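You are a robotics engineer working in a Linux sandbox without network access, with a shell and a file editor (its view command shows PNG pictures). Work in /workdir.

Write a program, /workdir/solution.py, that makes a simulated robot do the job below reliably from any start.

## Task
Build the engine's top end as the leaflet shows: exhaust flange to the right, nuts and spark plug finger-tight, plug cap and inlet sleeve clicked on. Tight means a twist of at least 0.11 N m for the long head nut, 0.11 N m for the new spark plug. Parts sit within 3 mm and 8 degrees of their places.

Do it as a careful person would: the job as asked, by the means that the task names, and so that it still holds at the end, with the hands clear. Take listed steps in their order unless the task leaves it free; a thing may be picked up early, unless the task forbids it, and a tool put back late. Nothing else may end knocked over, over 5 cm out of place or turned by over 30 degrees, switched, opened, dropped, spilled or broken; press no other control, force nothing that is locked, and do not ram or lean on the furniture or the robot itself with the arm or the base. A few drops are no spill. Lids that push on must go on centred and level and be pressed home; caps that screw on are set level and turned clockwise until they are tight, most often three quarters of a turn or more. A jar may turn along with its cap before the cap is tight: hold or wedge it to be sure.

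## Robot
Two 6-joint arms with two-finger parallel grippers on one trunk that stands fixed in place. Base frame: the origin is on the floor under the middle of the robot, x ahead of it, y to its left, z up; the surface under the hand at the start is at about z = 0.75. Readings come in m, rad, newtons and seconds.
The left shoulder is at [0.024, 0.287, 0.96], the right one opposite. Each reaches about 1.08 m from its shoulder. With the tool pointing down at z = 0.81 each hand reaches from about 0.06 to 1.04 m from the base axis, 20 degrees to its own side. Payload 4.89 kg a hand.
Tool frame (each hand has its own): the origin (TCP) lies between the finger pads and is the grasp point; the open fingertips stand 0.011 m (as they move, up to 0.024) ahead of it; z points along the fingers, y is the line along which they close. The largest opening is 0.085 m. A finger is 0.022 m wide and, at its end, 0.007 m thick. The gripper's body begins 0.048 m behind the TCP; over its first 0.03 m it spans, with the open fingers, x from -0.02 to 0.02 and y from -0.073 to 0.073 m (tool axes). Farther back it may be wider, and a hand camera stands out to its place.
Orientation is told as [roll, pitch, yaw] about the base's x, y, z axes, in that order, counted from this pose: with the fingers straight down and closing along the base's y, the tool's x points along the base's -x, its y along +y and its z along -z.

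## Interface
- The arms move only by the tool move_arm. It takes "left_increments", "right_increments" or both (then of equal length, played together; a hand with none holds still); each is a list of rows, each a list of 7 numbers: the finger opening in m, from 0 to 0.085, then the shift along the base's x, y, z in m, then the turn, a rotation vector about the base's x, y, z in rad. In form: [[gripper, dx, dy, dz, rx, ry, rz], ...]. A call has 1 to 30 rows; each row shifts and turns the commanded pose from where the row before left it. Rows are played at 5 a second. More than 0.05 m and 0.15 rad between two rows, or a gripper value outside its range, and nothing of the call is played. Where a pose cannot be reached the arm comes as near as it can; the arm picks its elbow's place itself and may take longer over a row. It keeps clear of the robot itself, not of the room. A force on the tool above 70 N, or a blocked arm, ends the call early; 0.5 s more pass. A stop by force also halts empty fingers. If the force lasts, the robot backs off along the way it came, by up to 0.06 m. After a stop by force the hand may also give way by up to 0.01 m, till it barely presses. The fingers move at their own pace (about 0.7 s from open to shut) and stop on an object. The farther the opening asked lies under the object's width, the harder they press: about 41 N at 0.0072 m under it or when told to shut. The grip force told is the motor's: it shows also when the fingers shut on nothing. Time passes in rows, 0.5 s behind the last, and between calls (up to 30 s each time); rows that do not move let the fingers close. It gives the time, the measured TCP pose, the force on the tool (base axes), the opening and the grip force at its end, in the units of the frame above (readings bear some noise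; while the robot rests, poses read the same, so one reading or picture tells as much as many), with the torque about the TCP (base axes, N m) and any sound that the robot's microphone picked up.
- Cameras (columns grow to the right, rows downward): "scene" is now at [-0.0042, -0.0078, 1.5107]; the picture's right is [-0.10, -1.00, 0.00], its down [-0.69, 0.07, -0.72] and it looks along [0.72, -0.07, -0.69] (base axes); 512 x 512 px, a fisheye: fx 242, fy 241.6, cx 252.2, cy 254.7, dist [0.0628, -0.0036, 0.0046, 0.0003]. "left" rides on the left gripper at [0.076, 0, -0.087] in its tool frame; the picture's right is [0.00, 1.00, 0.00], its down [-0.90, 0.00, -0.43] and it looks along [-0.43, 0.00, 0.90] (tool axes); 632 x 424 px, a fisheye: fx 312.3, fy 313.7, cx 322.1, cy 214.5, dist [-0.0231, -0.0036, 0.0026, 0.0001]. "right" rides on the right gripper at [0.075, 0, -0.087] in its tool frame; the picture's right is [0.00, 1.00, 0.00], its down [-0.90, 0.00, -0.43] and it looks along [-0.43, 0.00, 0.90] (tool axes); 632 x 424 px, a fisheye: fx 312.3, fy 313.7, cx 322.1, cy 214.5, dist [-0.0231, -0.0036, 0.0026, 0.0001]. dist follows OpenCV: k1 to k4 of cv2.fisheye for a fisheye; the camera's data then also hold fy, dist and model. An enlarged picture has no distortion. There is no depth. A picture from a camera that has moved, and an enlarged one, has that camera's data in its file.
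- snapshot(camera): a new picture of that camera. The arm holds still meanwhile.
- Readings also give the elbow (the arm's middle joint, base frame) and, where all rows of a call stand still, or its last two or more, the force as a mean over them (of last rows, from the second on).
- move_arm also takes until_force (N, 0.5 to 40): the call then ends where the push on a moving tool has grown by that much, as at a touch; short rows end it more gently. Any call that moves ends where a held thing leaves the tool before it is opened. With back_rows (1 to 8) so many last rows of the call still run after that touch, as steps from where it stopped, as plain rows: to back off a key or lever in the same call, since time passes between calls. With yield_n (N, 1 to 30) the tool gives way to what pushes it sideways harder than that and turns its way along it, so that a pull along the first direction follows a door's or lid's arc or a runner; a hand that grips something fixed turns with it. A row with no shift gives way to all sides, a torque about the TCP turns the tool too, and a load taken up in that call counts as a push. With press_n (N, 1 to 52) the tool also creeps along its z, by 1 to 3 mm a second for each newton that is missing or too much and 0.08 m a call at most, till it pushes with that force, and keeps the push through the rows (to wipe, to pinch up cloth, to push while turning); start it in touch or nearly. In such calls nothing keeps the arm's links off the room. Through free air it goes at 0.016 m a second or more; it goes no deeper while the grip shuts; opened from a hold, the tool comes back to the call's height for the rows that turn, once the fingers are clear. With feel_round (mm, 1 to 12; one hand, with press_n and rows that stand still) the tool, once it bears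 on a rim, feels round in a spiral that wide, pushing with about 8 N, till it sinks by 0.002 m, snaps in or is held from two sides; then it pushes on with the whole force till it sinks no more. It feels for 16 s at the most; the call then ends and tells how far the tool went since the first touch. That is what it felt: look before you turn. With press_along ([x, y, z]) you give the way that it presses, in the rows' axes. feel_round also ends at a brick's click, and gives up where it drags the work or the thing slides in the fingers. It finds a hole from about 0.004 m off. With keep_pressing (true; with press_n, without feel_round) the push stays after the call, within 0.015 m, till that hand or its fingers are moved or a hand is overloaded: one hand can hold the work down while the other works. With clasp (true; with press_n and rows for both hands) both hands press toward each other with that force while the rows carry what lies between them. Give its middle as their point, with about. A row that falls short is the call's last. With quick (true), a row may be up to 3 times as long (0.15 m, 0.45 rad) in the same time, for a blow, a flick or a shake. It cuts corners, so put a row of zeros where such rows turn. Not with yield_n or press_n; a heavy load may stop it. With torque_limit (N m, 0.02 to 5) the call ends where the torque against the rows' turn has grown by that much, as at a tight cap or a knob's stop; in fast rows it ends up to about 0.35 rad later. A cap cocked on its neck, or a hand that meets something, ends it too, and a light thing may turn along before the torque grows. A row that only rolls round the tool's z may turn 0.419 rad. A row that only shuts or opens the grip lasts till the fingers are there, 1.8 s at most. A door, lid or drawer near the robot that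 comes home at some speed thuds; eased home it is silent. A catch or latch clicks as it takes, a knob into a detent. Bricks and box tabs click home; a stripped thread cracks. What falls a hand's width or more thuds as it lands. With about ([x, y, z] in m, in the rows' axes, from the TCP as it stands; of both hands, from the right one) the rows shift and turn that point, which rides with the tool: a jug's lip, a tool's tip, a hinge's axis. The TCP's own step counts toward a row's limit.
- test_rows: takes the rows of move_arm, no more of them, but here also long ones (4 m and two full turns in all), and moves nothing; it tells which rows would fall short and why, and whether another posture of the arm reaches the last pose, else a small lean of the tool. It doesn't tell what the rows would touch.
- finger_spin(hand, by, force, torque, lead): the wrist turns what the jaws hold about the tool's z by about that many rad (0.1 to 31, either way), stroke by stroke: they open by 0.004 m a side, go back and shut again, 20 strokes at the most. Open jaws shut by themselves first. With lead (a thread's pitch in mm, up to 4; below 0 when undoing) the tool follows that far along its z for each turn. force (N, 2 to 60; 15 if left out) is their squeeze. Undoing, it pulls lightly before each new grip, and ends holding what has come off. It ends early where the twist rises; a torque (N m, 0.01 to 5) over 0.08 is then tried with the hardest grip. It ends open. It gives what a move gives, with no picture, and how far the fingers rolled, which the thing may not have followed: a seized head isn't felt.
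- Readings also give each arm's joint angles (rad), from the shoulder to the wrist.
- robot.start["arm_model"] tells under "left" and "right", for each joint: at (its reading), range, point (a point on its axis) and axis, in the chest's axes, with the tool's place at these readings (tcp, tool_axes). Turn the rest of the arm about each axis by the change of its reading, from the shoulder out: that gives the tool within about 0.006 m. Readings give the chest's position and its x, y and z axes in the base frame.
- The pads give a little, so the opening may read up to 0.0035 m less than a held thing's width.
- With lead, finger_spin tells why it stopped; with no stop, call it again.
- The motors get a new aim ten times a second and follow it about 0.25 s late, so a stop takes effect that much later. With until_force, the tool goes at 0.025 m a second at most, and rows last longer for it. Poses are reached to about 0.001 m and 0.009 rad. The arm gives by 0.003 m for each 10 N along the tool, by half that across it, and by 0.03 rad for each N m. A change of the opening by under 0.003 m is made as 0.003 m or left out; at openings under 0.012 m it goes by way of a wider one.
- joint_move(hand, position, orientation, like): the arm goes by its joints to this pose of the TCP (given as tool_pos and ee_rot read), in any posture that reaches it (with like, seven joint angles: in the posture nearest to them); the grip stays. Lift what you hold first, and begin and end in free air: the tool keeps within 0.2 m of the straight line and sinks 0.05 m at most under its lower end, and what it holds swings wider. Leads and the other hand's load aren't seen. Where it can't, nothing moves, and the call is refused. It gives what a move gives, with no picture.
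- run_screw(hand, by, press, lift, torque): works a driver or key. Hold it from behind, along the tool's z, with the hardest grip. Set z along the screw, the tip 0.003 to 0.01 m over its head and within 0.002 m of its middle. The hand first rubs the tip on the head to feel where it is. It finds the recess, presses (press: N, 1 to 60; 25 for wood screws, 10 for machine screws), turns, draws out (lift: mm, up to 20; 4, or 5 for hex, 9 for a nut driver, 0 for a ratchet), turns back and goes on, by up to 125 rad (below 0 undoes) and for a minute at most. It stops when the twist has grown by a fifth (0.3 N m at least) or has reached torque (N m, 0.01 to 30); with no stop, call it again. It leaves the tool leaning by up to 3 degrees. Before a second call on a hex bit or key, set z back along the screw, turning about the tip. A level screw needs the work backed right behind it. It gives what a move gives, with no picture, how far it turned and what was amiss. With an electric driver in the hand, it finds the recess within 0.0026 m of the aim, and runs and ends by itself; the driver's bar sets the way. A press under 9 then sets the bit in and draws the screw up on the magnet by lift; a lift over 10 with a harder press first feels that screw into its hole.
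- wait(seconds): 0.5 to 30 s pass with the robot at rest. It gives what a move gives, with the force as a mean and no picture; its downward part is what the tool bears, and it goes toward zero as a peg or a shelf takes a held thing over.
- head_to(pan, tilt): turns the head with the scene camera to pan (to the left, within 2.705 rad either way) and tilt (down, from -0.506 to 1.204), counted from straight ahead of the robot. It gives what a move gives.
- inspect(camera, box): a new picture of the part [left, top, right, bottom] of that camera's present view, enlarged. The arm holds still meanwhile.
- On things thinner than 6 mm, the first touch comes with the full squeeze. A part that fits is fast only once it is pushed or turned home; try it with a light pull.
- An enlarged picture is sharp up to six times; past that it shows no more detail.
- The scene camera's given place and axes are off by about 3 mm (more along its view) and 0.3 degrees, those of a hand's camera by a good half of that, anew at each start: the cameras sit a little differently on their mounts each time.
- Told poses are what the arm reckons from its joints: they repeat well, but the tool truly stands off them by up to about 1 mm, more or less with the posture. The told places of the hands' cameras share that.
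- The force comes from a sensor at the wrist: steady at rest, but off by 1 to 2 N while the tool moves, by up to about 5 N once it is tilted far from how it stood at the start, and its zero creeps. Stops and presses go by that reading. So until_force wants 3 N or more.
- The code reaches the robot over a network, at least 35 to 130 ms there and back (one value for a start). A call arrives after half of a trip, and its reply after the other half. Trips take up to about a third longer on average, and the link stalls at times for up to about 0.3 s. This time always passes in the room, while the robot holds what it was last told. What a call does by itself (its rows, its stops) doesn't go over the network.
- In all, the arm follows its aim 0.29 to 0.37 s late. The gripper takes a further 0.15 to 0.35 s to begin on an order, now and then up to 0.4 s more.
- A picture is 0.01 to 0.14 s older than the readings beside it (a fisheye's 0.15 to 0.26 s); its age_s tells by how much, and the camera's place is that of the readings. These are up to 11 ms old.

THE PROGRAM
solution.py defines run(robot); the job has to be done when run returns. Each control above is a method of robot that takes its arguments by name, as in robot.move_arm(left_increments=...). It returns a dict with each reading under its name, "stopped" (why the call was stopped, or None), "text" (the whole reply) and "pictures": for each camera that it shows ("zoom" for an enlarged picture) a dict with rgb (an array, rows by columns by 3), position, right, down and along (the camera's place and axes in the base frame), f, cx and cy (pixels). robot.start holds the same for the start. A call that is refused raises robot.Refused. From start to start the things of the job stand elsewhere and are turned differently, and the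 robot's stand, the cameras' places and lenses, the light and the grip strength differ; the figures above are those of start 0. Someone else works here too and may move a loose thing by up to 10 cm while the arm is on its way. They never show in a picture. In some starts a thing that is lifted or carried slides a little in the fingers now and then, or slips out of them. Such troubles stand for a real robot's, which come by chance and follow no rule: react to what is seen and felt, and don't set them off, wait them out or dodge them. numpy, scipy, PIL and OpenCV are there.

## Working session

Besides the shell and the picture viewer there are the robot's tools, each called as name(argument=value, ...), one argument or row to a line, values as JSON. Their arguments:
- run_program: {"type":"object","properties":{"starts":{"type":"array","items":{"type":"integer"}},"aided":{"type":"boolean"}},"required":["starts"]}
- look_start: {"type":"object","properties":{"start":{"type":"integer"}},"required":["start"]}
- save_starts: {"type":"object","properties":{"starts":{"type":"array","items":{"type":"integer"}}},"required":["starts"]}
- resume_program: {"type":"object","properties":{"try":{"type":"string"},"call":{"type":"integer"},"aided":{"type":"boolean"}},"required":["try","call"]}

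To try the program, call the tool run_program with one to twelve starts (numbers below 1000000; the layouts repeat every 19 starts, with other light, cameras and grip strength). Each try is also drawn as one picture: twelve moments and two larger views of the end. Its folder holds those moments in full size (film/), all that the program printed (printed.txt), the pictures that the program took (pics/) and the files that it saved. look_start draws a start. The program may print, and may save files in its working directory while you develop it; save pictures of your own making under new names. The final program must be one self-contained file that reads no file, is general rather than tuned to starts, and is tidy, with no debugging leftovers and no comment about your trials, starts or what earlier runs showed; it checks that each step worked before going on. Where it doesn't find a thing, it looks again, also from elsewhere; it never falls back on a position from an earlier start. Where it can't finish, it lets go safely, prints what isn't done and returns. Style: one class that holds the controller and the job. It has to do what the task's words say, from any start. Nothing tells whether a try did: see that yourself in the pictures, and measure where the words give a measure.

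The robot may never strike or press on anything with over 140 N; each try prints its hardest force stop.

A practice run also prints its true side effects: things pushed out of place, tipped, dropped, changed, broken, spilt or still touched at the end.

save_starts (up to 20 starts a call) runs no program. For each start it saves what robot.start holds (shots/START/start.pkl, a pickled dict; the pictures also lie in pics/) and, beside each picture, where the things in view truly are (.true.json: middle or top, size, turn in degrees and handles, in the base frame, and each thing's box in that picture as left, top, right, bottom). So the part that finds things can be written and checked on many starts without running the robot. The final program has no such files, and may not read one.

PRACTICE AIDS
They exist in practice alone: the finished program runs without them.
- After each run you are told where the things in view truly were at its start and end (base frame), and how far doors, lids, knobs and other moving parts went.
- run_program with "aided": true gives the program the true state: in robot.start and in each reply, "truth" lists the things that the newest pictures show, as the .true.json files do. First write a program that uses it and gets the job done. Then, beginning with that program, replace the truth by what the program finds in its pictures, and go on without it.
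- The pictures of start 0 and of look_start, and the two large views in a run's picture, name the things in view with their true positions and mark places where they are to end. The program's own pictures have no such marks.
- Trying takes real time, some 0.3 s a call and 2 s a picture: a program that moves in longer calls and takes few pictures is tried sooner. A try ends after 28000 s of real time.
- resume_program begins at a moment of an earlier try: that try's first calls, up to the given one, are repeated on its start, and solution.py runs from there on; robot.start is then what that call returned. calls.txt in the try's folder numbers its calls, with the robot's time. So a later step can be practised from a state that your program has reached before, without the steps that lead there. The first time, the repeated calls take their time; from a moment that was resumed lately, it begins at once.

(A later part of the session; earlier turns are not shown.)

```bash
cd /workdir; cat src/c2_find.py src/d_control.py
```

```text
# ---------------------------------------------------------------- finding things on the bench
# A tone is a colour relative to the bench's blue: warmth, greenness and lightness, each with its
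# tolerance. That holds under any light and for any camera.

TONE_AXES = np.array([[1, -0.5, 1 / 3], [0, 1, 1 / 3], [-1, -0.5, 1 / 3]], np.float32)
TONES = {"bench": ((0.02, 0, 0), (0.12, 0.05, 0.9)), "steel": ((0.35, 0, 0.15), (0.17, 0.05, 0.7)),
         "white": ((0.33, 0, 0.5), (0.2, 0.05, 0.35)), "dark": ((0.35, 0, -0.6), (0.14, 0.05, 0.4)),
         "brass": ((0.72, 0.17, 0), (0.3, 0.08, 0.9)), "orange": ((1.3, 0.12, 0), (0.5, 0.12, 0.8)),
         "copper": ((1.15, 0.01, 0), (0.4, 0.07, 0.8)), "red": ((1.25, -0.38, -0.3), (0.45, 0.15, 0.8)),
         "green": ((0.27, 0.27, 0), (0.15, 0.09, 0.6)), "wood": ((0.88, 0.09, 0), (0.25, 0.07, 0.7))}


def plan_of(view, centre, half, step):
    """A picture as a map of the bench round a point, with a layer for each tone and edge direction."""
    points = plan_grid(frame(centre), half, step)
    logs = np.log(sample(view, project(view, points)) + 0.04)
    tones = logs @ TONE_AXES
    cool = abs(tones[..., 0] - np.nanpercentile(tones[..., 0], 15)) < 0.1
    tones -= np.median(tones[cool], axis=0)
    layers = [np.exp(-0.5 * (((tones - mean) / spread) ** 2).sum(-1)) for mean, spread in TONES.values()]
    layers[0] = np.maximum(layers[0], 0.5 * layers[-1])
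    across, along = (cv2.Sobel(logs, cv2.CV_32F, *order, scale=0.25) for order in ((0, 1), (1, 0)))
    for angle in np.arange(8) * np.pi / 8:
        square_on, sideways = (np.linalg.norm(across * np.cos(a) + along * np.sin(a), axis=-1) for a in (angle + np.pi / 2, angle))
        layers.append(cv2.dilate(np.nan_to_num(np.tanh(np.maximum(square_on - sideways, 0) / 0.3)), np.ones((2, 2))))
    layers = np.nan_to_num(np.array(layers, np.float32))
    layers[:, [0, -1]] = layers[:, :, [0, -1]] = 0
    return SimpleNamespace(layers=layers, origin=points[0, 0], step=step, eye=view.pose[:3, 3], centre=centre, half=half)


def blank_out(plan, boxes):
    """Wipe from a plan what the boxes hide."""
    points = plan_grid(frame(plan.centre), plan.half, 2 * MM)
    clear = ~hidden(points.reshape(-1, 3), plan.eye, boxes).reshape(points.shape[:2])
    plan.layers *= cv2.resize(clear.astype(np.float32), plan.layers.shape[1:])


def template(sort, pose, yaws, **spots):
    """How a thing looks from above in a pose over the origin: its edges, and spots (mm) of each tone."""
    view = SimpleNamespace(pose=frame([0, 0, 2]), fingers=[])
    edges = placed(pose, seen_edges(sort, pose, view))
    edges = edges[abs(edges[:, 5]) < 0.5]
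    return SimpleNamespace(kind=sort, pose=pose, yaws=np.array(yaws), edges=edges[::1 + len(edges) // 90],
                           spots=[(list(TONES).index(tone), carry(pose, at[:, :3] * MM)) for tone, at in spots.items()])


def layer_values(plan, layers, points, places, yaw):
    """A plan's values under a template's points, for each place of the template."""
    enlarged = (plan.eye[2] - plan.origin[2]) / (plan.eye[2] - plan.origin[2] - points[:, 2:])
    at = places[:, None, :2] + (points @ turn(UP * yaw).T)[:, :2] - plan.eye[:2]
    cells = np.clip(np.rint((plan.eye[:2] + at * enlarged - plan.origin[:2]) / plan.step), 0, plan.layers.shape[1] - 1).astype(int)
    return plan.layers[layers, cells[..., 0], cells[..., 1]]


def tone_match(plan, pattern, places, yaw):
    shares = [layer_values(plan, layer, points, places, yaw).mean(1) for layer, points in pattern.spots]
    return np.prod(shares, axis=0) ** (1 / len(shares))


def edge_match(plan, pattern, places, yaw):
    directions = np.rint((np.arctan2(pattern.edges[:, 4], pattern.edges[:, 3]) + yaw) * 8 / np.pi).astype(int) % 8
    return layer_values(plan, len(TONES) + directions, pattern.edges[:, :3], places, yaw).mean(1)


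def matches(plan, pattern, reach, count):
    """The best poses of a template within reach of the plan's centre, with their scores."""
    def scores(places, yaws):
        return np.array([tone_match(plan, pattern, places, yaw) * edge_match(plan, pattern, places, yaw) for yaw in yaws])

    places = plan_grid(frame(plan.centre), reach, plan.step * (1 if len(pattern.yaws) == 1 else 2)).reshape(-1, 3)
    layer, points = pattern.spots[0]
    hue = np.max([layer_values(plan, layer, points[::2], places, yaw).mean(1) for yaw in pattern.yaws[::9]], axis=0)
    best = np.argsort(-hue)[:30000 // len(pattern.yaws[::3])]
    places = places[best[hue[best] > 0.15]]
    rough, found = scores(places, pattern.yaws[::3]).max(0), []
    while len(found) < count and rough.max(initial=0) > 0.08:
        seed = places[rough.argmax()]
        rough[np.linalg.norm(places - seed, axis=1) < 0.8 * pattern.kind.radius] = 0
        near = plan_grid(frame(seed), 3 * plan.step, plan.step).reshape(-1, 3)
        fine = scores(near, pattern.yaws)
        yaw, place = np.unravel_index(fine.argmax(), fine.shape)
        found.append((float(fine.max()), upright(near[place], pattern.yaws[yaw]) @ pattern.pose))
    return sorted(found, key=lambda match: -match[0])


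def degrees(start, stop, step):
    return np.radians(np.arange(start, stop, step))


def stripes(x, ys, low, high, count=4):
    """Spots along z on the upper side of a part that lies down."""
    return np.vstack([line([x, side * y, low], [x, side * y, high], count=count) for y in ys for side in (-1, 1)])


def standing(sort, rest=0, holder=None, usual=True, fair=0.36, **spots):
    """The template of an upright part, on the bench or at a height in its holder. A match counts from the score fair."""
    yaws = degrees(0, np.degrees(sort.period) - 1, 2.5) if sort.period else [0.0]
    return SimpleNamespace(**vars(template(sort, frame(rest * MM * UP), yaws, **spots)), holder=holder, usual=usual, fair=fair)


def laid(sort, usual=True, fair=0.36, **spots):
    """The template of a part on its side, with the bench all round it."""
    out, length = sort.high[0] / MM + 3.5, sort.height / MM
    rim = np.vstack([stripes(0, [out], 0, length), *[line([0, -3, z], [0, 3, z], count=3) for z in (-4.5, length + 4.5)]])
    pattern = template(sort, lying([-sort.height / 2, 0, sort.lies_at], 0), degrees(0, 180 if sort.reversible else 360, 4), **spots, bench=rim)
    return SimpleNamespace(**vars(pattern), holder=None, usual=usual, fair=fair)


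def sheet_shape():
    found = line([0, 212, 0], [0, -212, 0], count=40), line([0, -212, 0], [120, -212, 0]), line([120, 212, 0], [0, 212, 0])
    return dict(edges=lambda eye: np.vstack(found), inside=lambda points: points[:, 2] < -9, solids=[((0, -212, -8), (304, 212, 2), 0)])


SHEET = kind("leaflet", sheet_shape(), [])
SHEET_LOOK = template(SHEET, frame(axes=turn([0, -np.radians(61), 0])), degrees(-21, 22, 1.5),
                      white=np.vstack([line([x, -200, 0], [x, 200, 0], count=20) for x in (12, 70)]),
                      bench=np.vstack([line([-12, -230, 0], [-12, 230, 0]), *[line([0, y, 0], [30, y, 0], count=4) for y in (-230, 230)]]))
ENGINE_LOOK = template(ENGINE, frame(), degrees(-12, 13, 2),
                       orange=np.vstack([line([-95, side * 30, 4], [-95, side * 88, 4], count=6) for side in (-1, 1)]
                                        + [line([-20, side * 80, 4], [20, side * 80, 4], count=4) for side in (-1, 1)]),
                       steel=ring(15, 110, count=6))
WEBS = np.vstack([ring(37, 1.5, count=3, arc=(a - 0.5, a + 0.5)) for a in degrees(0, 360, 90)])
PART_LOOKS = [
    standing(FOOT_GASKET, 12, GASKET_RACK, green=WEBS),
    standing(HEAD_GASKET, 12, GASKET_RACK, copper=WEBS),
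    standing(BARREL, fair=0.45, white=WEBS + [0, 0, 68.5, 0, 0, 0, 0], copper=line([64, -8, 49], [64, 8, 49], count=4)),
    standing(HEAD, steel=ring(42, 15, count=16), bench=ring(72, 12, count=16)),
    standing(FOOT_GASKET, usual=False, green=WEBS),
    standing(HEAD_GASKET, usual=False, copper=WEBS, bench=ring(20, count=8)),
    standing(WASHER, 12, WASHER_RAIL, white=ring(7, 2.4, count=12), wood=ring(1.5, count=4)),
    standing(PLUG, 6, PLUG_BLOCK, white=ring(4.5, 59, count=12), steel=ring(8.5, 27, count=12)),
    laid(CAP, red=np.vstack([stripes(7, [3, 7.5], 1, 34), stripes(4, [3], 37, 45, 2)])),
    standing(CAP, fair=0.4, red=np.vstack([ring(3, 46, count=4), ring(8, 35, count=12)]), bench=ring(15, 35, count=12)),
    laid(PLUG, white=stripes(5, [2], 29, 57), dark=stripes(6, [2, 4], 2, 11, 2)),
    standing(PLUG, usual=False, white=ring(4.5, 59, count=12), steel=ring(8.5, 27, count=12), bench=ring(17, 22, count=12)),
    standing(SLEEVE, dark=ring(15.5, 32, count=16), bench=ring(24, 25, count=16)),
    laid(SLEEVE, usual=False, dark=stripes(13, [3, 8, 13], 11, 20)),
    laid(NUT, brass=stripes(4, [2, 5.5], 1, 23)),
    standing(NUT, fair=0.28, brass=np.vstack([ring(5.6, 24, count=12), ring(2, 24, count=4)]), bench=ring(12, 20, count=12)),
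    standing(WASHER, usual=False, white=ring(7, 2.4, count=12), bench=np.vstack([ring(2, count=6), ring(13, count=8)])),
    standing(DOWEL, fair=0.52, steel=ring(5, 16, count=12), bench=ring(8.5, 14, count=12)),
    laid(DOWEL, usual=False, fair=0.45, steel=stripes(5, [1, 4], 1, 15))]


def hue_share(sort, pose, engine, view):
    """How much of a gasket on the engine has its colour, judged against the top of the piston."""
    def tones(points):
        return (np.log(sample(view, project(view, points[None])) + 0.04) @ TONE_AXES)[0, :, sort.hue[0]]

    webs = carry(pose, WEBS[:, :3] * MM)
    webs = webs[in_picture(view, webs) & ~hidden(webs, view.pose[:3, 3], [*view.fingers, *solids(ENGINE, engine)[7:]])]
    steel = np.median(tones(carry(engine, ring(8, 110, count=8)[:, :3] * MM)))
    return float(np.mean(tones(webs) - steel > sort.hue[1])) if len(webs) else 0.0


def sighting(sort, pose, eye, pattern=None, score=1.1):
    """A loose part as last seen; a score over 1 is a fair match."""
    return SimpleNamespace(kind=sort, pose=pose, eye=eye, pattern=pattern, score=score, views=[])


def distinct(parts):
    """Sighted parts without those that are a larger or clearer one seen again or mistaken."""
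    kept = []
    for part in sorted(parts, key=lambda part: -min(part.score, 1.6 + 0.05 * part.score) * part.kind.radius ** 0.3):
        middle = middle_of(part.kind, part.pose)
        core = carry(part.pose, [[0, 0, share * part.kind.height] for share in (0.25, 0.5, 0.75)])
        if is_large(part.kind):
            core = middle + ring(0.025, count=8)[:, :3]
        for other in kept:
            boxes = solids(other.kind, other.pose)
            same = other.kind is part.kind and np.linalg.norm((middle_of(other.kind, other.pose) - middle)[:2]) < part.kind.high[0]
            if same or box_distances(core, boxes).min() < 2 * MM or hidden(middle[None], part.eye, boxes)[0]:
                break
        else:
            kept.append(part)
    return kept


class TopEndBuilder:
    """Drives the two arms and does the job."""

    def __init__(self, robot):
        self.robot = robot
        self.reading = robot.start
        self.arms = {hand: self.read_arm(hand) for hand in HANDS}
        self.engine = self.sheet = None
        self.fixtures = []
        self.loose = []
        self.fitted = []
        self.mishaps = []
        self.last_seen = None
        self.delivered = self.snapped = False

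    # ------------------------------------------------------------ readings and arm geometry

    def read_arm(self, hand):
        model = self.reading["arm_model"][hand]
        point, across = np.array(model["point"]), np.array(model["axis"][1])
        wrist = point[5] + np.array(model["axis"][5]) * ((point[6] - point[5]) @ model["axis"][5])
        picture = self.reading["pictures"][hand]
        view = make_view(picture)
        return SimpleNamespace(
            base=point[0] + self.reading["chest position"], side=(point[0] - point[5]) @ across,
            upper=np.linalg.norm(np.cross(point[3] - point[0], across)),
            fore=np.linalg.norm(np.cross(point[4] - point[3], across)),
            knuckle=np.linalg.norm(wrist - point[5]), length=np.linalg.norm(wrist - model["tcp"]),
            aim=self.tool(hand), opening=WIDE_OPEN, span=0.0, held=None, engine=None,
            lens=view, mount=inverse(self.tool(hand)) @ view.pose, correction=frame())

    def tool(self, hand):
        axes = Rotation.from_euler("xyz", self.reading[hand + "_ee_rot"]).as_matrix() @ np.diag([-1.0, 1.0, -1.0])
        return frame(self.reading[hand + "_tool_pos"], axes)

    def gap(self, hand):
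        return self.reading[hand + "_finger_gap"]

    def force(self, hand):
        return np.array(self.reading[hand + "_force"])

    def is_squeezing(self, hand):
        return self.reading[hand + "_finger_force"] > 1.5

    def wrist_axes(self, hand, position, along):
        """The wrist's middle, the elbow's axis and the axis about which the tool swings."""
        arm = self.arms[hand]
        wrist = position - arm.length * along
        out = wrist[:2] - arm.base[:2]
        bearing = np.arctan2(out[1], out[0]) + np.arcsin(np.clip(arm.side / np.linalg.norm(out), -1, 1))
        across = heading(bearing + np.pi / 2)
        return wrist, across, unit(np.cross(along, across))

    def roll(self, hand, pose):
        """The turn of the last joint at a tool pose."""
        _, _, hinge = self.wrist_axes(hand, pose[:3, 3], pose[:3, 2])
        return float(np.arctan2(-pose[:3, 1] @ hinge, -pose[:3, 0] @ hinge))

    def rolled(self, hand, position, along, roll):
        """The tool pose with this place, direction and turn of the last joint."""
        _, _, hinge = self.wrist_axes(hand, position, along)
        x = turn(-along * roll) @ -hinge
        return frame(position, np.column_stack([x, np.cross(along, x), along]))

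    def spare_reach(self, hand, pose):
        """How much farther the arm could stretch at a tool pose."""
        arm = self.arms[hand]
        wrist, across, hinge = self.wrist_axes(hand, pose[:3, 3], pose[:3, 2])
        return arm.upper + arm.fore - np.linalg.norm(wrist - arm.knuckle * hinge + arm.side * across - arm.base)

    def pulled_in(self, hand, pose, spare=0.015):
        """The pose, shifted towards the arm's base as far as it takes to reach it."""
        inward = unit((self.arms[hand].base - pose[:3, 3]) * [1, 1, 0])
        for _ in range(60):
            if self.spare_reach(hand, pose) >= spare:
                break
            pose = shifted(pose, 5 * MM * inward)
        return pose

    def arm_balls(self, hand, pose):
        """Wrist and forearm as balls in the base frame; None where the pose is out of reach."""
        arm = self.arms[hand]
        wrist, across, hinge = self.wrist_axes(hand, pose[:3, 3], pose[:3, 2])
        knuckle = wrist - arm.knuckle * hinge
        end = knuckle + arm.side * across
        span = np.linalg.norm(end - arm.base)
        awkward = pose[2, 2] > -0.25 or abs(pose[:3, 2] @ across) > 0.9 or pose[:3, 2] @ np.cross(across, UP) < -0.62
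        if awkward or not 0.2 < span < arm.upper + arm.fore - 0.003 or abs(self.roll(hand, pose)) > ROLL_LIMIT:
            return None
        reach = (end - arm.base) / span
        foot = (span ** 2 + arm.upper ** 2 - arm.fore ** 2) / (2 * span)
        elbow = arm.base + foot * reach + np.sqrt(arm.upper ** 2 - foot ** 2) * np.cross(reach, across)
        return np.array([[*wrist, 0.058], [*knuckle, 0.07], [*(knuckle + end) / 2, 0.06],
                         *[[*(end + share * (elbow - end)), 0.075] for share in (0, 0.15, 0.3, 0.5, 0.75, 1)]])

    def room(self, hand, pose, boxes, opening=None, load=None):
        """How far arm, hand and load (balls in the tool frame) keep from the boxes; -1 if out of reach."""
        limbs = self.arm_balls(hand, pose)
        if limbs is None:
            return -1.0
        balls = hand_balls(self.arms[hand].opening if opening is None else opening)
        if load is not None:
            balls = np.vstack([balls, load])
        return clearance(np.vstack([limbs, np.column_stack([carry(pose, balls[:, :3]), balls[:, 3]])]), boxes)

    # ------------------------------------------------------------ moving

    def play(self, hand, poses, **options):
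        """Play tool poses as rows. Gives the reason if the arm was stopped early."""
        arm = self.arms[hand]
        for first in range(0, len(poses), 30):
            chain = [arm.aim, *poses[first:first + 30]]
            rows = [[arm.opening, *(b[:3, 3] - a[:3, 3]).tolist(), *turn_between(a[:3, :3], b[:3, :3]).tolist()]
                    for a, b in zip(chain, chain[1:])]
            self.reading = self.robot.move_arm(**{hand + "_increments": rows}, **options)
            arm.aim = chain[-1]
            self.snapped |= bool(re.search("heard:.*(snap|click)", self.reading["text"]))
            if self.reading["stopped"] or "press_n" in options:
                arm.aim = self.tool(hand)
            if self.reading["stopped"]:
                return self.reading["stopped"]
        return None

    def path(self, hand, start, goal, pace=0.04):
        """Poses along a straight line, eased at both ends, with the last joint inside its range."""
        tip = swing(start[:3, 2], goal[:3, 2])
        first, last = self.roll(hand, start), self.roll(hand, goal)
        shift = goal[:3, 3] - start[:3, 3]
        count = int(max(1, 1.5 * np.linalg.norm(shift) / pace, 1.5 * (np.linalg.norm(tip) + abs(last - first)) / 0.14))
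        while True:
            shares = np.linspace(0, 1, count + 2)[1:]
            poses = [self.rolled(hand, start[:3, 3] + s * shift, turn(s * tip) @ start[:3, 2], first + s * (last - first))
                     for s in shares ** 2 * (3 - 2 * shares)]
            if all(np.linalg.norm(turn_between(a[:3, :3], b[:3, :3])) < 0.148 for a, b in zip([start, *poses], poses)):
                return poses
            count += 1 + count // 8

    def glide(self, hand, *goals, pace=0.04):
        """Go through the goals in straight lines and come to rest."""
        arm = self.arms[hand]
        poses = [arm.aim]
        for goal in goals:
            poses += self.path(hand, poses[-1], goal, pace)
        for _ in range(3):
            stopped = self.play(hand, poses[1:] + [poses[-1]])
            if stopped is None:
                return
            if "left the tool" not in stopped or (arm.held is not None and not self.is_holding(hand)):
                break
            poses = [arm.aim, *poses[np.argmin([np.linalg.norm(pose - arm.aim) for pose in poses]):]]
        raise Setback(f"the {hand} arm {stopped}")

    def route(self, hand, goal):
        """Stops on the lowest way to a goal that keeps clear of everything, or None."""
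        arm = self.arms[hand]
        start, boxes = arm.aim, self.obstacles()
        load = None if arm.held is None else load_balls(arm.held)
        ends = [(pose[:3, 3], self.room(hand, pose, boxes, load=load)) for pose in (start, goal)]

        def surplus(pose):
            if np.allclose(pose, start, atol=0.008):
                return 0.0
            wanted = min(0.02, *[max(room, -0.01) + 0.3 * np.linalg.norm(pose[:3, 3] - at) for at, room in ends])
            room = self.room(hand, pose, boxes, load=load)
            return room - wanted if room > min(2 * MM, *[room for _, room in ends]) - 2 * MM else -1.0

        best, lowest = (-0.03, None), min(start[2, 3], goal[2, 3])
        for height, spare, late in itertools.product(lowest + np.arange(0, 0.33, 0.025), (0.015, 0.09), (False, True)):
            raised = [self.pulled_in(hand, shifted(pose, (height - pose[2, 3]) * UP), spare) if height > pose[2, 3] + 0.003 else pose
                      for pose in (start, goal)]
            if late:
                raised.insert(1, self.pulled_in(hand, frame((raised[0] + raised[1])[:3, 3] / 2 - [0.08, 0, 0], start[:3, :3]), spare))
            stops = [pose for pose, before in zip([*raised, goal], [start, *raised]) if pose is not before]
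            worst = np.inf
            for pose in (pose for a, b in zip([start, *stops], stops) for pose in self.path(hand, a, b, 0.02)):
                worst = min(worst, surplus(pose))
                if worst < best[0]:
                    break
            if worst > -0.002:
                return stops
            if worst > best[0]:
                best = worst, stops
        return best[1]

    def travel(self, hand, goal):
        stops = self.route(hand, goal)
        if stops is None:
            raise Setback(f"no clear way for the {hand} hand")
        self.glide(hand, *stops, pace=0.045 if self.arms[hand].held is None else 0.03)

    def settle(self, hand, goal):
        """Reach a pose closely. The arm ignores very small steps, so each correction comes from above."""
        arm = self.arms[hand]
        self.glide(hand, goal, pace=0.015)
        for _ in range(3):
            miss = goal[:3, 3] - self.tool(hand)[:3, 3]
            twist = turn_between(self.tool(hand)[:3, :3], goal[:3, :3])
            if np.linalg.norm(miss[:2]) < 0.3 * MM and abs(miss[2]) < 0.6 * MM and np.linalg.norm(twist) < 0.005:
                return
            arm.aim = frame(goal[:3, 3] - 0.8 * miss, turn(-0.8 * twist) @ goal[:3, :3])
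            self.play(hand, [shifted(goal, 3 * MM * UP), goal, goal])

    def feel(self, hand, by, force, step=2 * MM):
        """Shift the tool until the push on it grows by force. Tells whether it was stopped."""
        start, count = self.arms[hand].aim, int(np.ceil(np.linalg.norm(by) / step))
        return self.play(hand, [shifted(start, np.asarray(by) * k / count) for k in range(1, count + 1)], until_force=force) is not None

    def set_jaws(self, hand, opening):
        arm = self.arms[hand]
        arm.opening = float(np.clip(opening, 0, WIDE_OPEN))
        for _ in range(3):
            if self.play(hand, [arm.aim] * 3) is None:
                break

    def parking(self, hand):
        return downward([0.42, 0.8 * self.arms[hand].base[1], BENCH_HEIGHT + 0.33], np.pi)

    def is_parked(self, hand):
        return np.allclose(self.arms[hand].aim, self.parking(hand), atol=0.01)

    def park(self, hand):
        if not self.is_parked(hand):
            self.travel(hand, self.parking(hand))

    def take_over(self, hand):
        """Clear the bench for one hand by parking the other."""
        self.park(HANDS[1 - HANDS.index(hand)])

    # ------------------------------------------------------------ taking pictures

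    def camera(self, hand, pose):
        """The hand's camera as it would be at a tool pose."""
        arm = self.arms[hand]
        return SimpleNamespace(**{**vars(arm.lens), "pose": pose @ arm.mount @ arm.correction})

    def look(self, hand, point, radius):
        """An enlarged picture of the surroundings of a point, from where the hand stands."""
        arm, tool = self.arms[hand], self.tool(hand)
        lens = self.camera(hand, tool)
        middle = project(lens, point)
        half = max(lens.focal[0] * np.arctan(radius / np.linalg.norm(point - lens.pose[:3, 3])), 45)
        size = np.array(lens.image.shape[1::-1])
        low = np.clip(middle - half, 0, size - 60)
        high = np.clip(middle + half, low + 60, size)
        view = make_view(self.robot.inspect(camera=hand, box=[int(v) for v in (*low, *high)])["pictures"]["zoom"])
        told = frame(view.pose[:3, 3], (tool @ arm.mount)[:3, :3])
        view.lens, view.tool = told @ arm.correction, told @ inverse(arm.mount)
        view.pose = view.lens @ inverse(told) @ view.pose
        view.fingers = finger_boxes(view.tool, self.gap(hand))
        return view

    def viewpoint(self, hand, point, distance, slant=0.15, side=None):
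        """A tool pose from which the camera sees a point freely, about slant off the vertical.

        side is the wished heading from the point to the camera.
        """
        arm, boxes = self.arms[hand], self.obstacles()
        tall = [b for b in boxes if box_distances(point[None], [b])[0, 0] > 0.02]
        wish = yaw_of(arm.aim) if side is None else side
        options = itertools.product(wish + np.radians([0, 30, -30, 60, -60, 90, -90, 135, -135, 180]),
                                    slant + np.array([0, 0.2, 0.4]), (0, -0.25, 0.25, 0.5), (1, 1.3))
        costs = lambda o: abs(o[0] - wish) * (0.15 if side is None else 0.6) + 2 * (o[1] - slant) + abs(o[2]) + o[3]
        for yaw, off, lean, farther in sorted(options, key=costs):
            if not -0.02 < off - lean < 0.56:
                continue
            eye = point + distance * farther * (np.cos(off) * UP + np.sin(off) * heading(yaw))
            pose = downward((0, 0, 0), yaw, lean)
            pose = shifted(pose, eye - (pose @ arm.mount)[:3, 3])
            sight = point + np.outer(np.linspace(0.05, 1, 20), eye - point)
            if self.room(hand, pose, boxes) > 0.015 and box_distances(sight, tall).min() > 0.008:
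                return pose
        return None

    def look_from_above(self, hand, point, radius, distance, slant=0.15, side=None):
        pose = self.viewpoint(hand, point, distance, slant, side)
        if pose is None:
            return None
        self.take_over(hand)
        self.travel(hand, pose)
        return self.look(hand, point, radius)
```

```bash
cd /workdir; cat src/e1_station.py src/e2_survey.py src/f_plan.py
```

```text
    # ------------------------------------------------------------ the bench and the engine

    def obstacles(self, but=None):
        """Everything that a hand has to keep clear of, as boxes; the first is the bench."""
        parts = [part for part in self.loose + self.fitted if part is not getattr(but, "was", but)]
        return [*self.fixtures, *solids(ENGINE, self.engine), *[b for part in parts for b in solids(part.kind, part.pose)]]

    def find_station(self):
        """Find the engine and the leaflet with the head's camera, and map the workplace round them."""
        for pan, tilt in [(None, None), (0, 0.75), (0.3, 0.75), (-0.3, 0.75), (0, 0.55)]:
            if pan is not None:
                for hand in HANDS:
                    self.glide(hand, self.parking(hand))
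                self.robot.head_to(pan=pan, tilt=tilt)
            view = make_view(self.robot.snapshot(camera="scene")["pictures"]["scene"])
            engines = matches(plan_of(view, np.array([0.8, 0, BENCH_HEIGHT]), 0.6, 4 * MM), ENGINE_LOOK, 0.4, 4)
            if not engines or engines[0][0] < 0.27:
                continue
            engine = engines[0][1]
            sheets = matches(plan_of(view, carry(engine, [0.22, 0, 0]), 0.6, 4 * MM), SHEET_LOOK, 0.22, 4)
            if sheets and sheets[0][0] > 0.18:
                self.sheet = shifted(sheets[0][1], -engine[:3, 3])
                return self.move_map(engine)
        raise Unfinished("the engine and its leaflet are not in sight")

    def move_map(self, engine):
        self.engine = engine
        self.fixtures = [box(engine, *corners) for corners in [BENCH, *HOLDERS, *WALLS]] + solids(SHEET, shifted(self.sheet, engine[:3, 3]))

    def vantage(self, hand, roll):
        """A tool pose over the engine with this turn of the wrist, drawn back until it is clear."""
        for back in np.arange(0, 0.1, 0.01):
            pose = self.pulled_in(hand, self.rolled(hand, carry(self.engine, [-back, 0, 0.225]), -UP, roll))
            if self.room(hand, pose, self.obstacles()) > 0.025:
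                break
        return pose

    def calibrate(self, hand):
        """Measure the engine and the mount of the hand's camera together.

        Views of the engine at several turns of the wrist give the camera's tilt, and a view of
        the fingers gives its place.
        """
        arm = self.arms[hand]
        self.take_over(hand)
        arm.opening = 0.055
        views = []
        for roll in (-2.1, 0, 2.1):
            self.travel(hand, self.vantage(hand, roll))
            views.append(self.look(hand, carry(self.engine, [-0.01, 0, 0.09]), 0.125))
        fingers = self.look(hand, self.tool(hand)[:3, 3], 0.048)
        strips = placed(fingers.tool, finger_edges(self.gap(hand)))
        found = matches(plan_of(views[1], self.engine[:3, 3], 0.2, 1.5 * MM), ENGINE_LOOK, 0.03, 1)
        engine, correction = found[0][1] if found else self.engine, frame()
        for reaches in ((8, 5, 3, 2), (3, 3, 2, 1.5, 1, 0.7, 0.5, 0.5)):
            rough = reaches[0] > 3
            seen = [seen_edges(ENGINE, engine, view) for view in views]
            seen = [edges[edges[:, 2] < 5 * MM] if rough else edges for edges in seen]

            def changed(values):
                return correction @ frame(values[:3], turn(values[3:6])), nudged(engine, values[6:12], np.eye(3), engine[:3, 3])

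            def scene(values):
                mount, pose = changed(values)
                pairs = [(view, placed(shifted(pose, offset), edges))
                         for view, edges, offset in zip(views, seen, values[12:].reshape(-1, 3))]
                return [(remounted(view, mount), edges) for view, edges in pairs + [(fingers, strips)] * (not rough)]

            spread = [0.002] * 3 + [0.005] * 3 + [0.005] * 3 + [0.001, 0.001, 0.01] + [1e-6 if rough else 0.001] * 3 * len(views)
            values, quality = fit_edges(scene, spread, reaches, sweep=False)
            correction, engine = changed(values)
        arm.correction = arm.correction @ correction
        arm.engine = upright(carry(engine, [0, 0, 0.12]) - 0.12 * UP, yaw_of(engine))
        return quality

    # ------------------------------------------------------------ keeping track of the loose parts

    def parts_of(self, sort):
        return [part for part in self.loose if part.kind is sort]

    def still_loose(self, sort):
        return sort.count - sum(part.kind is sort for part in self.fitted)

    def rested(self, pattern, pose, eye):
        """A sighted pose, raised along the line of sight onto what lies under it; None if it cannot be there."""
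        middle = middle_of(pattern.kind, pose)
        under = (middle * [1, 1, 0] + (self.engine[2, 3] + MM) * UP)[None]
        if pattern.holder:
            return pose if box_distances(under, [box(self.engine, *pattern.holder)])[0, 0] < 2 * MM else None
        bases = self.fixtures + solids(ENGINE, self.engine)
        on_rack = is_large(pattern.kind) and box_distances(under, [box(self.engine, *GASKET_RACK)])[0, 0] < 2 * MM
        if box_distances(under - 2 * MM * UP, bases[:1])[0, 0] > 0 or (on_rack and pattern.kind.height < 5 * MM):
            return None
        level = max([b[0][2] + b[2][2] - self.engine[2, 3] for b, gap in zip(bases, box_distances(under, bases)[0]) if gap < 0], default=0)
        return shifted(pose, (eye - middle) * level / (eye - middle)[2]) if level < 5 * MM else None

    def screens(self, view, large):
        """The boxes that may hide a large or a small part in a picture."""
        parts = self.fitted + [part for part in self.loose if is_large(part.kind) and not large]
        return (self.fixtures[1 + len(HOLDERS):] + solids(ENGINE, self.engine)[1:] + view.fingers
                + [b for part in parts for b in solids(part.kind, part.pose)])

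    def take_stock(self, view, centre, reach, sought=(), lenience=1.0):
        """Bring the list of loose parts up to date with a picture. The kinds sought may lie any way."""
        eye, centre = view.pose[:3, 3], np.array([*centre[:2], self.engine[2, 3]])
        for large in (True, False):
            screens, seen = self.screens(view, large), []
            plan = plan_of(view, centre, reach + (0.08 if large else 0.04), (2 if large else 0.8) * MM)
            blank_out(plan, screens)

            def in_plain_sight(part, margin):
                middle = middle_of(part.kind, part.pose)
                rim = middle + ring(margin * part.kind.radius, count=8)[:, :3]
                return (is_large(part.kind) == large and abs(middle - centre)[:2].max() < reach + 0.01 * (1 - margin)
                        and in_picture(view, rim).all() and not hidden(rim, eye, screens).any())

            for pattern in PART_LOOKS:
                sort = pattern.kind
                wanted = pattern.usual or sort in sought or any(part.pattern is pattern for part in self.loose)
                if not wanted or not self.still_loose(sort) or is_large(sort) != large:
                    continue
                for score, pose in matches(plan, pattern, reach, self.still_loose(sort) + 1):
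                    part = sighting(sort, self.rested(pattern, pose, eye), eye, pattern, score / pattern.fair)
                    if part.score > (lenience if sort in sought else 1) and part.pose is not None and in_plain_sight(part, 0.5):
                        seen.append(part)
            self.loose = distinct(seen + [part for part in self.loose if not in_plain_sight(part, 1.3)])

    def hands_for(self, point):
        """The hands, the one on the point's side first."""
        return HANDS if point[1] > 0.04 else HANDS[::-1]

    def survey(self, sought, near, effort):
        """Look over the bench, beginning near a point, until all parts of the kinds sought are known.

        With more effort the views come from other sides and fainter matches count.
        """
        aims = carry(self.engine, [(x - 0.02 * effort, y + 0.05 * (effort % 2), 0) for x in (-0.08, 0.1 + 0.04 * effort)
                                   for y in (0.33, 0.17, -0.06, -0.26, -0.46)]).tolist()
        while aims and any(sum(part.score > 1 for part in self.parts_of(sort)) < self.still_loose(sort) for sort in sought):
            aims.sort(key=lambda aim: np.linalg.norm(np.subtract(aim, near)) + 0.2 * ((aim[1] > 0.04) != (near[1] > 0.04)))
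            near = np.array(aims.pop(0))
            for hand in self.hands_for(near):
                self.arms[hand].opening = WIDE_OPEN
                view = self.look_from_above(hand, near, 0.17, 0.35, 0.22, np.pi + [0, 0, 1.3, -1.3][effort % 4])
                if view is not None:
                    self.take_stock(view, near, 0.14, sought if effort else (), 0.75 if effort > 1 else 1)
                    break

    # ------------------------------------------------------------ choosing hand and grip

    def station_cost(self, hand, tool, opening, rise, boxes):
        """How awkward it is to work at a tool pose and come to it from rise above; inf if it cannot be done."""
        raised = shifted(tool, rise * UP)
        if self.room(hand, tool, boxes[:1], opening) < -MM or self.room(hand, raised, boxes, opening) < 2 * MM:
            return np.inf
        room = self.room(hand, tool, boxes[1:], opening)
        if room < -0.5 * MM:
            return np.inf
        spare = min(self.spare_reach(hand, tool), self.spare_reach(hand, raised))
        return (0.5 * np.exp(-room / (6 * MM)) + 0.6 * np.exp(-spare / 0.015)
                + 0.03 * abs(self.roll(hand, tool)) + 0.5 * max(abs(self.roll(hand, tool)) - 2.5, 0))

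    def picks(self, part):
        """The ways to take hold of a part."""
        sort, boxes, found = part.kind, self.obstacles(but=part), []
        for hand, grip in itertools.product(HANDS, sort.grips if is_upright(part.pose) else sort.side_grips):
            for play in (PICK_PLAY, PICK_PLAY / 2):
                costs = [(self.station_cost(hand, self.above_bench(pose @ grip.tool), grip.width + play, 0.03, boxes), pose)
                         for pose in likenesses(sort, part.pose)]
                cost, start = min(costs, key=lambda pick: pick[0])
                if cost < np.inf and self.room(hand, self.above_bench(start @ grip.tool), boxes[1:], grip.width) > -0.5 * MM:
                    cost += grip.cost + 0.3 * (play < PICK_PLAY) + 0.3 * (self.arms[hand].base[1] * (start - self.engine)[1, 3] < 0)
                    cost += sum(0.3 * (move.grip is grip and move.hand == hand) + 0.3 * np.allclose(move.part.pose, part.pose, atol=0.05)
                                for move in self.mishaps)
                    found.append(SimpleNamespace(cost=cost, part=part, hand=hand, grip=grip, start=start, opening=grip.width + play))
                    break
        return found

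    def moves(self, picks, goals, rise):
        """The ways to bring a part, taken in one of these ways, to one of the goal poses; the easiest first."""
        boxes, found = self.obstacles(but=picks[0].part) if picks else [], []
        for pick, goal in itertools.product(picks, goals):
            cost = self.station_cost(pick.hand, goal @ pick.grip.tool, pick.grip.width + RELEASE_PLAY, rise, boxes)
            if cost < np.inf:
                found.append(SimpleNamespace(**{**vars(pick), "cost": pick.cost + cost}, goal=goal, fits=False))
        return sorted(found, key=lambda move: move.cost)

    def above_bench(self, tool):
        """A grasp pose, raised if need be so that the fingertips stay off the bench."""
        lowest = carry(tool, [[x, 0, tip_reach(0.02)] for x in (-0.011, 0.011)])[:, 2].min()
        return shifted(tool, max(self.engine[2, 3] + 0.3 * MM - lowest, 0) * UP)

    def fitting_move(self, part, seat):
        """The easiest way to take a part straight to its seat, or None. At full stretch a nut may lean a little."""
        picks = self.picks(part) if is_upright(part.pose) else []
        for lean in (0, 0.02, 0.04)[:1 + 2 * (seat.finish == "screw")]:
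            place = shifted(self.engine @ seat.pose, seat.let_go * UP)
            goals = [frame(place[:3, 3], turn([0, -lean, 0]) @ pose[:3, :3]) for pose in likenesses(part.kind, place)]
            for move in self.moves(picks, goals, seat.entry - seat.let_go + 6 * MM):
                move.fits = True
                return move
        return None

    def free_spots(self, part):
        """Places on the bench with room round them and well inside its edge, the handiest first."""
        spots = carry(self.engine, [(x, y, 0) for x in np.arange(-0.15, 0.13, 0.02) for y in np.arange(-0.46, 0.26, 0.02)])
        inside = (spots - self.engine[:3, 3])[:, 0] - BENCH[0][0] * MM - part.kind.high[0]
        room = box_distances(spots + 2 * MM * UP, self.obstacles(but=part)[1:]).min(1) - part.kind.high[0] * 1.3
        way = sum(np.linalg.norm(spots - pose[:3, 3], axis=1) for pose in (part.pose, self.engine))
        order = np.argsort(0.5 * way + 0.3 * inside - 5 * np.minimum(room, 0.045) - 4 * np.minimum(inside, 0.07))
        chosen = []
        for spot in spots[order][(room[order] > 0.012) & (inside[order] > 0.01)]:
            if all(np.linalg.norm(spot - other) > 0.05 for other in chosen):
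                chosen.append(spot)
        return chosen[:14]

    def staging_move(self, part, seat, lay=True):
        """A way to set a part down so that it can be taken to its seat from there, or None."""
        sort, picks, yaws = part.kind, self.picks(part), degrees(0, 360, 15)
        spots = self.free_spots(part) if picks else []
        for spot in spots:
            for move in self.moves(picks, [upright(spot, yaw) for yaw in yaws], 0.03)[:1 + 20 * (sort.period > 2)]:
                if self.fitting_move(SimpleNamespace(kind=sort, pose=move.goal, was=getattr(part, "was", part)), seat):
                    return move
        for spot in spots[:5] if lay and not is_upright(part.pose) else []:
            goals = [lying(spot + sort.lies_at * UP - heading(yaw) * sort.height / 2, yaw) for yaw in yaws[::2]]
            for move in self.moves(picks, goals, 0.03)[:3]:
                if self.staging_move(SimpleNamespace(kind=sort, pose=move.goal, was=part), seat, False):
                    return move
        return None

    def next_move(self, parts, seat):
        """The best next move with one of these parts on the way to a seat, or None."""
        direct = [move for move in (self.fitting_move(part, seat) for part in parts) if move]
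        if direct:
            return min(direct, key=lambda move: move.cost)
        parts = sorted(parts, key=lambda part: min([pick.cost for pick in self.picks(part)], default=np.inf))
        for lay, part in itertools.product((False, True), parts):
            move = self.staging_move(part, seat, lay)
            if move:
                return move
        return None

    def clearing_move(self, parts):
        """A move that takes away a close neighbour of one of these parts, or None."""
        gaps = [(box_distances(middle_of(part.kind, part.pose)[None], solids(other.kind, other.pose)).min() - part.kind.radius, other)
                for part in parts for other in self.loose if other.kind is not part.kind and other.kind.height > 5 * MM]
        for gap, other in sorted(gaps, key=lambda pair: pair[0])[:3]:
            move = gap < 0.035 and self.staging_move(other, seat_for(other.kind))
            if move:
                return move
        return None
```

```bash
cd /workdir; cat src/g_handle.py
```

```text
    # ------------------------------------------------------------ picking up and setting down

    def look_at(self, hand, sort, pose):
        return self.look(hand, middle_of(sort, pose), max(1.25 * sort.radius, 0.025))

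    def measure(self, sort, pose, views, slack):
        """Where a part rests, from close pictures, and how well that suits them."""
        if is_lying(pose):
            sway = 0.07 * (sort is PLUG)
            return fit_part(sort, pose, views, [0.4 * MM, slack, slack, 0.04, sway, sway], pose[:3, :3])
        twist = 0.04 * bool(sort.period)
        level = fit_part(sort, pose, views, [slack, slack, 0.5 * MM, 0, 0, twist])
        if level[1] < GOOD_FIT and sort.height < 5 * MM:
            tilted = fit_part(sort, level[0], views, [slack, slack, 2.5 * MM, 0.1, 0.1, twist])
            if tilted[1] > level[1] + 0.15:
                return tilted
        return level

    def revisit(self, hand, part, side=None):
        """Look again at a part and its neighbours. Gives the part as it is now, or None if it is not there."""
        sort, middle = part.kind, middle_of(part.kind, part.pose)
        self.arms[hand].opening = WIDE_OPEN
        view = self.look_from_above(hand, middle, 0.16, 0.27 + sort.height / 2, 0.15, side)
        if view is None:
            return part
        self.take_stock(view, middle, 0.12, [sort], 0.75)
        for part in self.parts_of(sort):
            if np.linalg.norm(middle_of(sort, part.pose) - middle) < 0.012:
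                part.views = [self.look_at(hand, sort, part.pose)]
                fits = [self.measure(sort, way, part.views, 1.2 * MM) for way in mistakable(sort, part.pose)]
                pose, quality = max(fits, key=lambda fit: fit[1])
                if quality >= FAIR_FIT:
                    part.pose = pose
                if sort is BARREL:
                    part.pose, margin = flange_side(part.pose, part.views[0])
                    if margin < 0.2:
                        raise Setback("the exhaust flange cannot be made out")
                return part
        return None

    def pick(self, move):
        hand, grip, sort, pose = move.hand, move.grip, move.part.kind, move.start
        arm = self.arms[hand]
        self.take_over(hand)
        arm.opening = move.opening
        self.travel(hand, self.hover_over(pose @ grip.tool, sort, pose))
        view = self.look_at(hand, sort, pose)
        if sort is PLUG:
            pose, _ = self.measure(sort, pose, [*move.part.views, view], 1.5 * MM)
        pose, quality = self.measure(sort, pose, [view], 1.2 * MM)
        if quality < FAIR_FIT:
            raise Setback(f"the {sort.name} is not as it was seen")
        grasp = self.above_bench(pose @ grip.tool)
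        self.glide(hand, self.hover_over(grasp, sort, pose, 3 * MM), pace=0.015)
        if self.feel(hand, (grasp - arm.aim)[:3, 3], 6, 4 * MM):
            if (self.tool(hand) - grasp)[2, 3] > 2 * MM:
                raise Setback(f"a finger came down on something beside the {sort.name}")
            self.glide(hand, shifted(arm.aim, 0.9 * MM * UP))
        else:
            self.play(hand, [arm.aim] * 2)
        self.take_hold(hand, sort, pose, grip)
        self.loose = [part for part in self.loose if part is not move.part]
        self.glide(hand, shifted(arm.aim, 0.028 * UP), pace=0.012)
        self.check_grip(hand)

    def take_hold(self, hand, sort, pose, grip):
        self.arms[hand].span = grip.width
        self.set_jaws(hand, grip.width - sort.squeeze)
        if not (self.is_squeezing(hand) and -6.5 * MM < self.gap(hand) - grip.width < 4 * MM):
            raise Setback(f"the fingers did not close on the {sort.name}")
        self.arms[hand].held = SimpleNamespace(kind=sort, home=pose, width=self.gap(hand), grip=inverse(self.tool(hand)) @ pose)

    def hover_over(self, grasp, sort, pose, margin=0.012):
        """The grasp pose, raised until the fingertips clear the part's top by a margin."""
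        top = max(middle[2] + abs(axes[2]) @ half for middle, axes, half, _ in solids(sort, pose))
        lowest = carry(grasp, [[x, 0, tip_reach(0.02)] for x in (-0.011, 0.011)])[:, 2].min()
        return shifted(grasp, (top + margin - lowest) * UP)

    def is_holding(self, hand):
        arm = self.arms[hand]
        return arm.held is not None and self.is_squeezing(hand) and self.gap(hand) > arm.held.width - 2.6 * MM

    def check_grip(self, hand):
        """Measure how the held part sits in the fingers, allowing for more slip only if less does not explain it."""
        held = self.arms[hand].held
        if not self.is_holding(hand):
            raise Setback(f"the {held.kind.name} has left the fingers")
        view = self.look_at(hand, held.kind, self.tool(hand) @ held.grip)
        spread = np.array([0.6, 0.7, 0.6, 30, 30, 10] if is_large(held.kind) else [0.6, 0.4, 0.6, 4, 20, 4]) * MM
        fits = []
        for looser in (1, 3, 8):
            slip = np.power(looser, [1, 0.5, 1, 0.5, 1, 1]) * spread
            pose, quality = fit_part(held.kind, view.tool @ held.grip, [view], slip, view.tool[:3, :3])
            fits.append((quality - 0.06 * len(fits), pose))
            if quality > GOOD_FIT:
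                break
        quality, pose = max(fits, key=lambda fit: fit[0])
        if quality < FAIR_FIT:
            raise Setback(f"the {held.kind.name} cannot be made out in the fingers")
        held.grip = inverse(view.tool) @ pose

    def holding_at(self, hand, pose, rise=0.0):
        """The tool pose that holds the part rise above a pose."""
        return shifted(pose, rise * UP) @ inverse(self.arms[hand].held.grip)

    def height_over(self, hand, pose):
        """How high the held part is above a pose."""
        return (self.tool(hand) @ self.arms[hand].held.grip - pose)[2, 3]

    def release(self, hand, play=RELEASE_PLAY):
        arm = self.arms[hand]
        self.set_jaws(hand, max(self.gap(hand), arm.span - 2 * MM) + play)
        arm.held, arm.span = None, 0.0

    def withdraw(self, hand, also=()):
        """Raise the hand until it is clear of all that stands on the bench, and of the boxes given."""
        arm, boxes = self.arms[hand], [b for b in [*self.obstacles(), *also] if b[2][2] < 0.5]
        load = None if arm.held is None else load_balls(arm.held)
        for rise in np.arange(0, 0.16, 0.004):
            pose = self.pulled_in(hand, shifted(arm.aim, rise * UP), 0.003)
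            if self.room(hand, pose, boxes, load=load) > 9 * MM:
                break
        self.glide(hand, pose, pace=0.015)

    def set_down(self, hand, pose, blind=False):
        """Set the held part down in a pose and let go. Blind, it is not looked at and felt down from higher up."""
        arm = self.arms[hand]
        sort, margin = arm.held.kind, 0.022 if blind else 5 * MM
        self.travel(hand, self.holding_at(hand, pose, 0.028))
        if not blind:
            self.check_grip(hand)
        self.glide(hand, self.holding_at(hand, pose, margin), pace=0.012)
        if self.feel(hand, -(margin + 4 * MM) * UP, 3, 1 * MM):
            self.glide(hand, shifted(arm.aim, 0.8 * MM * UP))
        elif not blind:
            raise Setback(f"the {sort.name} met no support")
        self.release(hand)
        self.loose.append(sighting(sort, pose, pose[:3, 3] + UP))
        self.glide(hand, self.hover_over(arm.aim, sort, pose), pace=0.015)

    def choose(self, seat):
        """The next move towards a seat. While there is none, look again, each time with more effort."""
        sort = seat.kind
        for effort in range(5):
            move = self.next_move(self.parts_of(sort), seat) or (effort > 1 and self.clearing_move(self.parts_of(sort)))
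            if move:
                return move
            for part in self.parts_of(sort):
                self.revisit(self.hands_for(part.pose[:3, 3])[0], part, np.pi + effort)
            if effort < 4:
                self.survey([sort], self.last_seen, effort)
        raise Unfinished(f"no {sort.name} can be {'taken' if self.parts_of(sort) else 'found'}")

    def fetch(self, seat):
        """Find a part for a seat, stand it up or shift it as needed, and take it. Gives the last move."""
        for _ in range(10):
            move = self.choose(seat)
            self.last_seen = move.part.pose[:3, 3]
            self.mishaps.append(move)
            part = self.revisit(move.hand, move.part, yaw_of(move.start @ move.grip.tool))
            self.mishaps.pop()
            move = part and (self.next_move([part], seat) if part.kind is seat.kind else self.staging_move(part, seat_for(part.kind)))
            if move is None:
                continue
            self.mishaps.append(move)
            self.pick(move)
            if move.fits:
                return move
            self.set_down(move.hand, move.goal)
            self.mishaps.pop()
        raise Setback(f"the {seat.kind.name} has not come to stand ready")
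```

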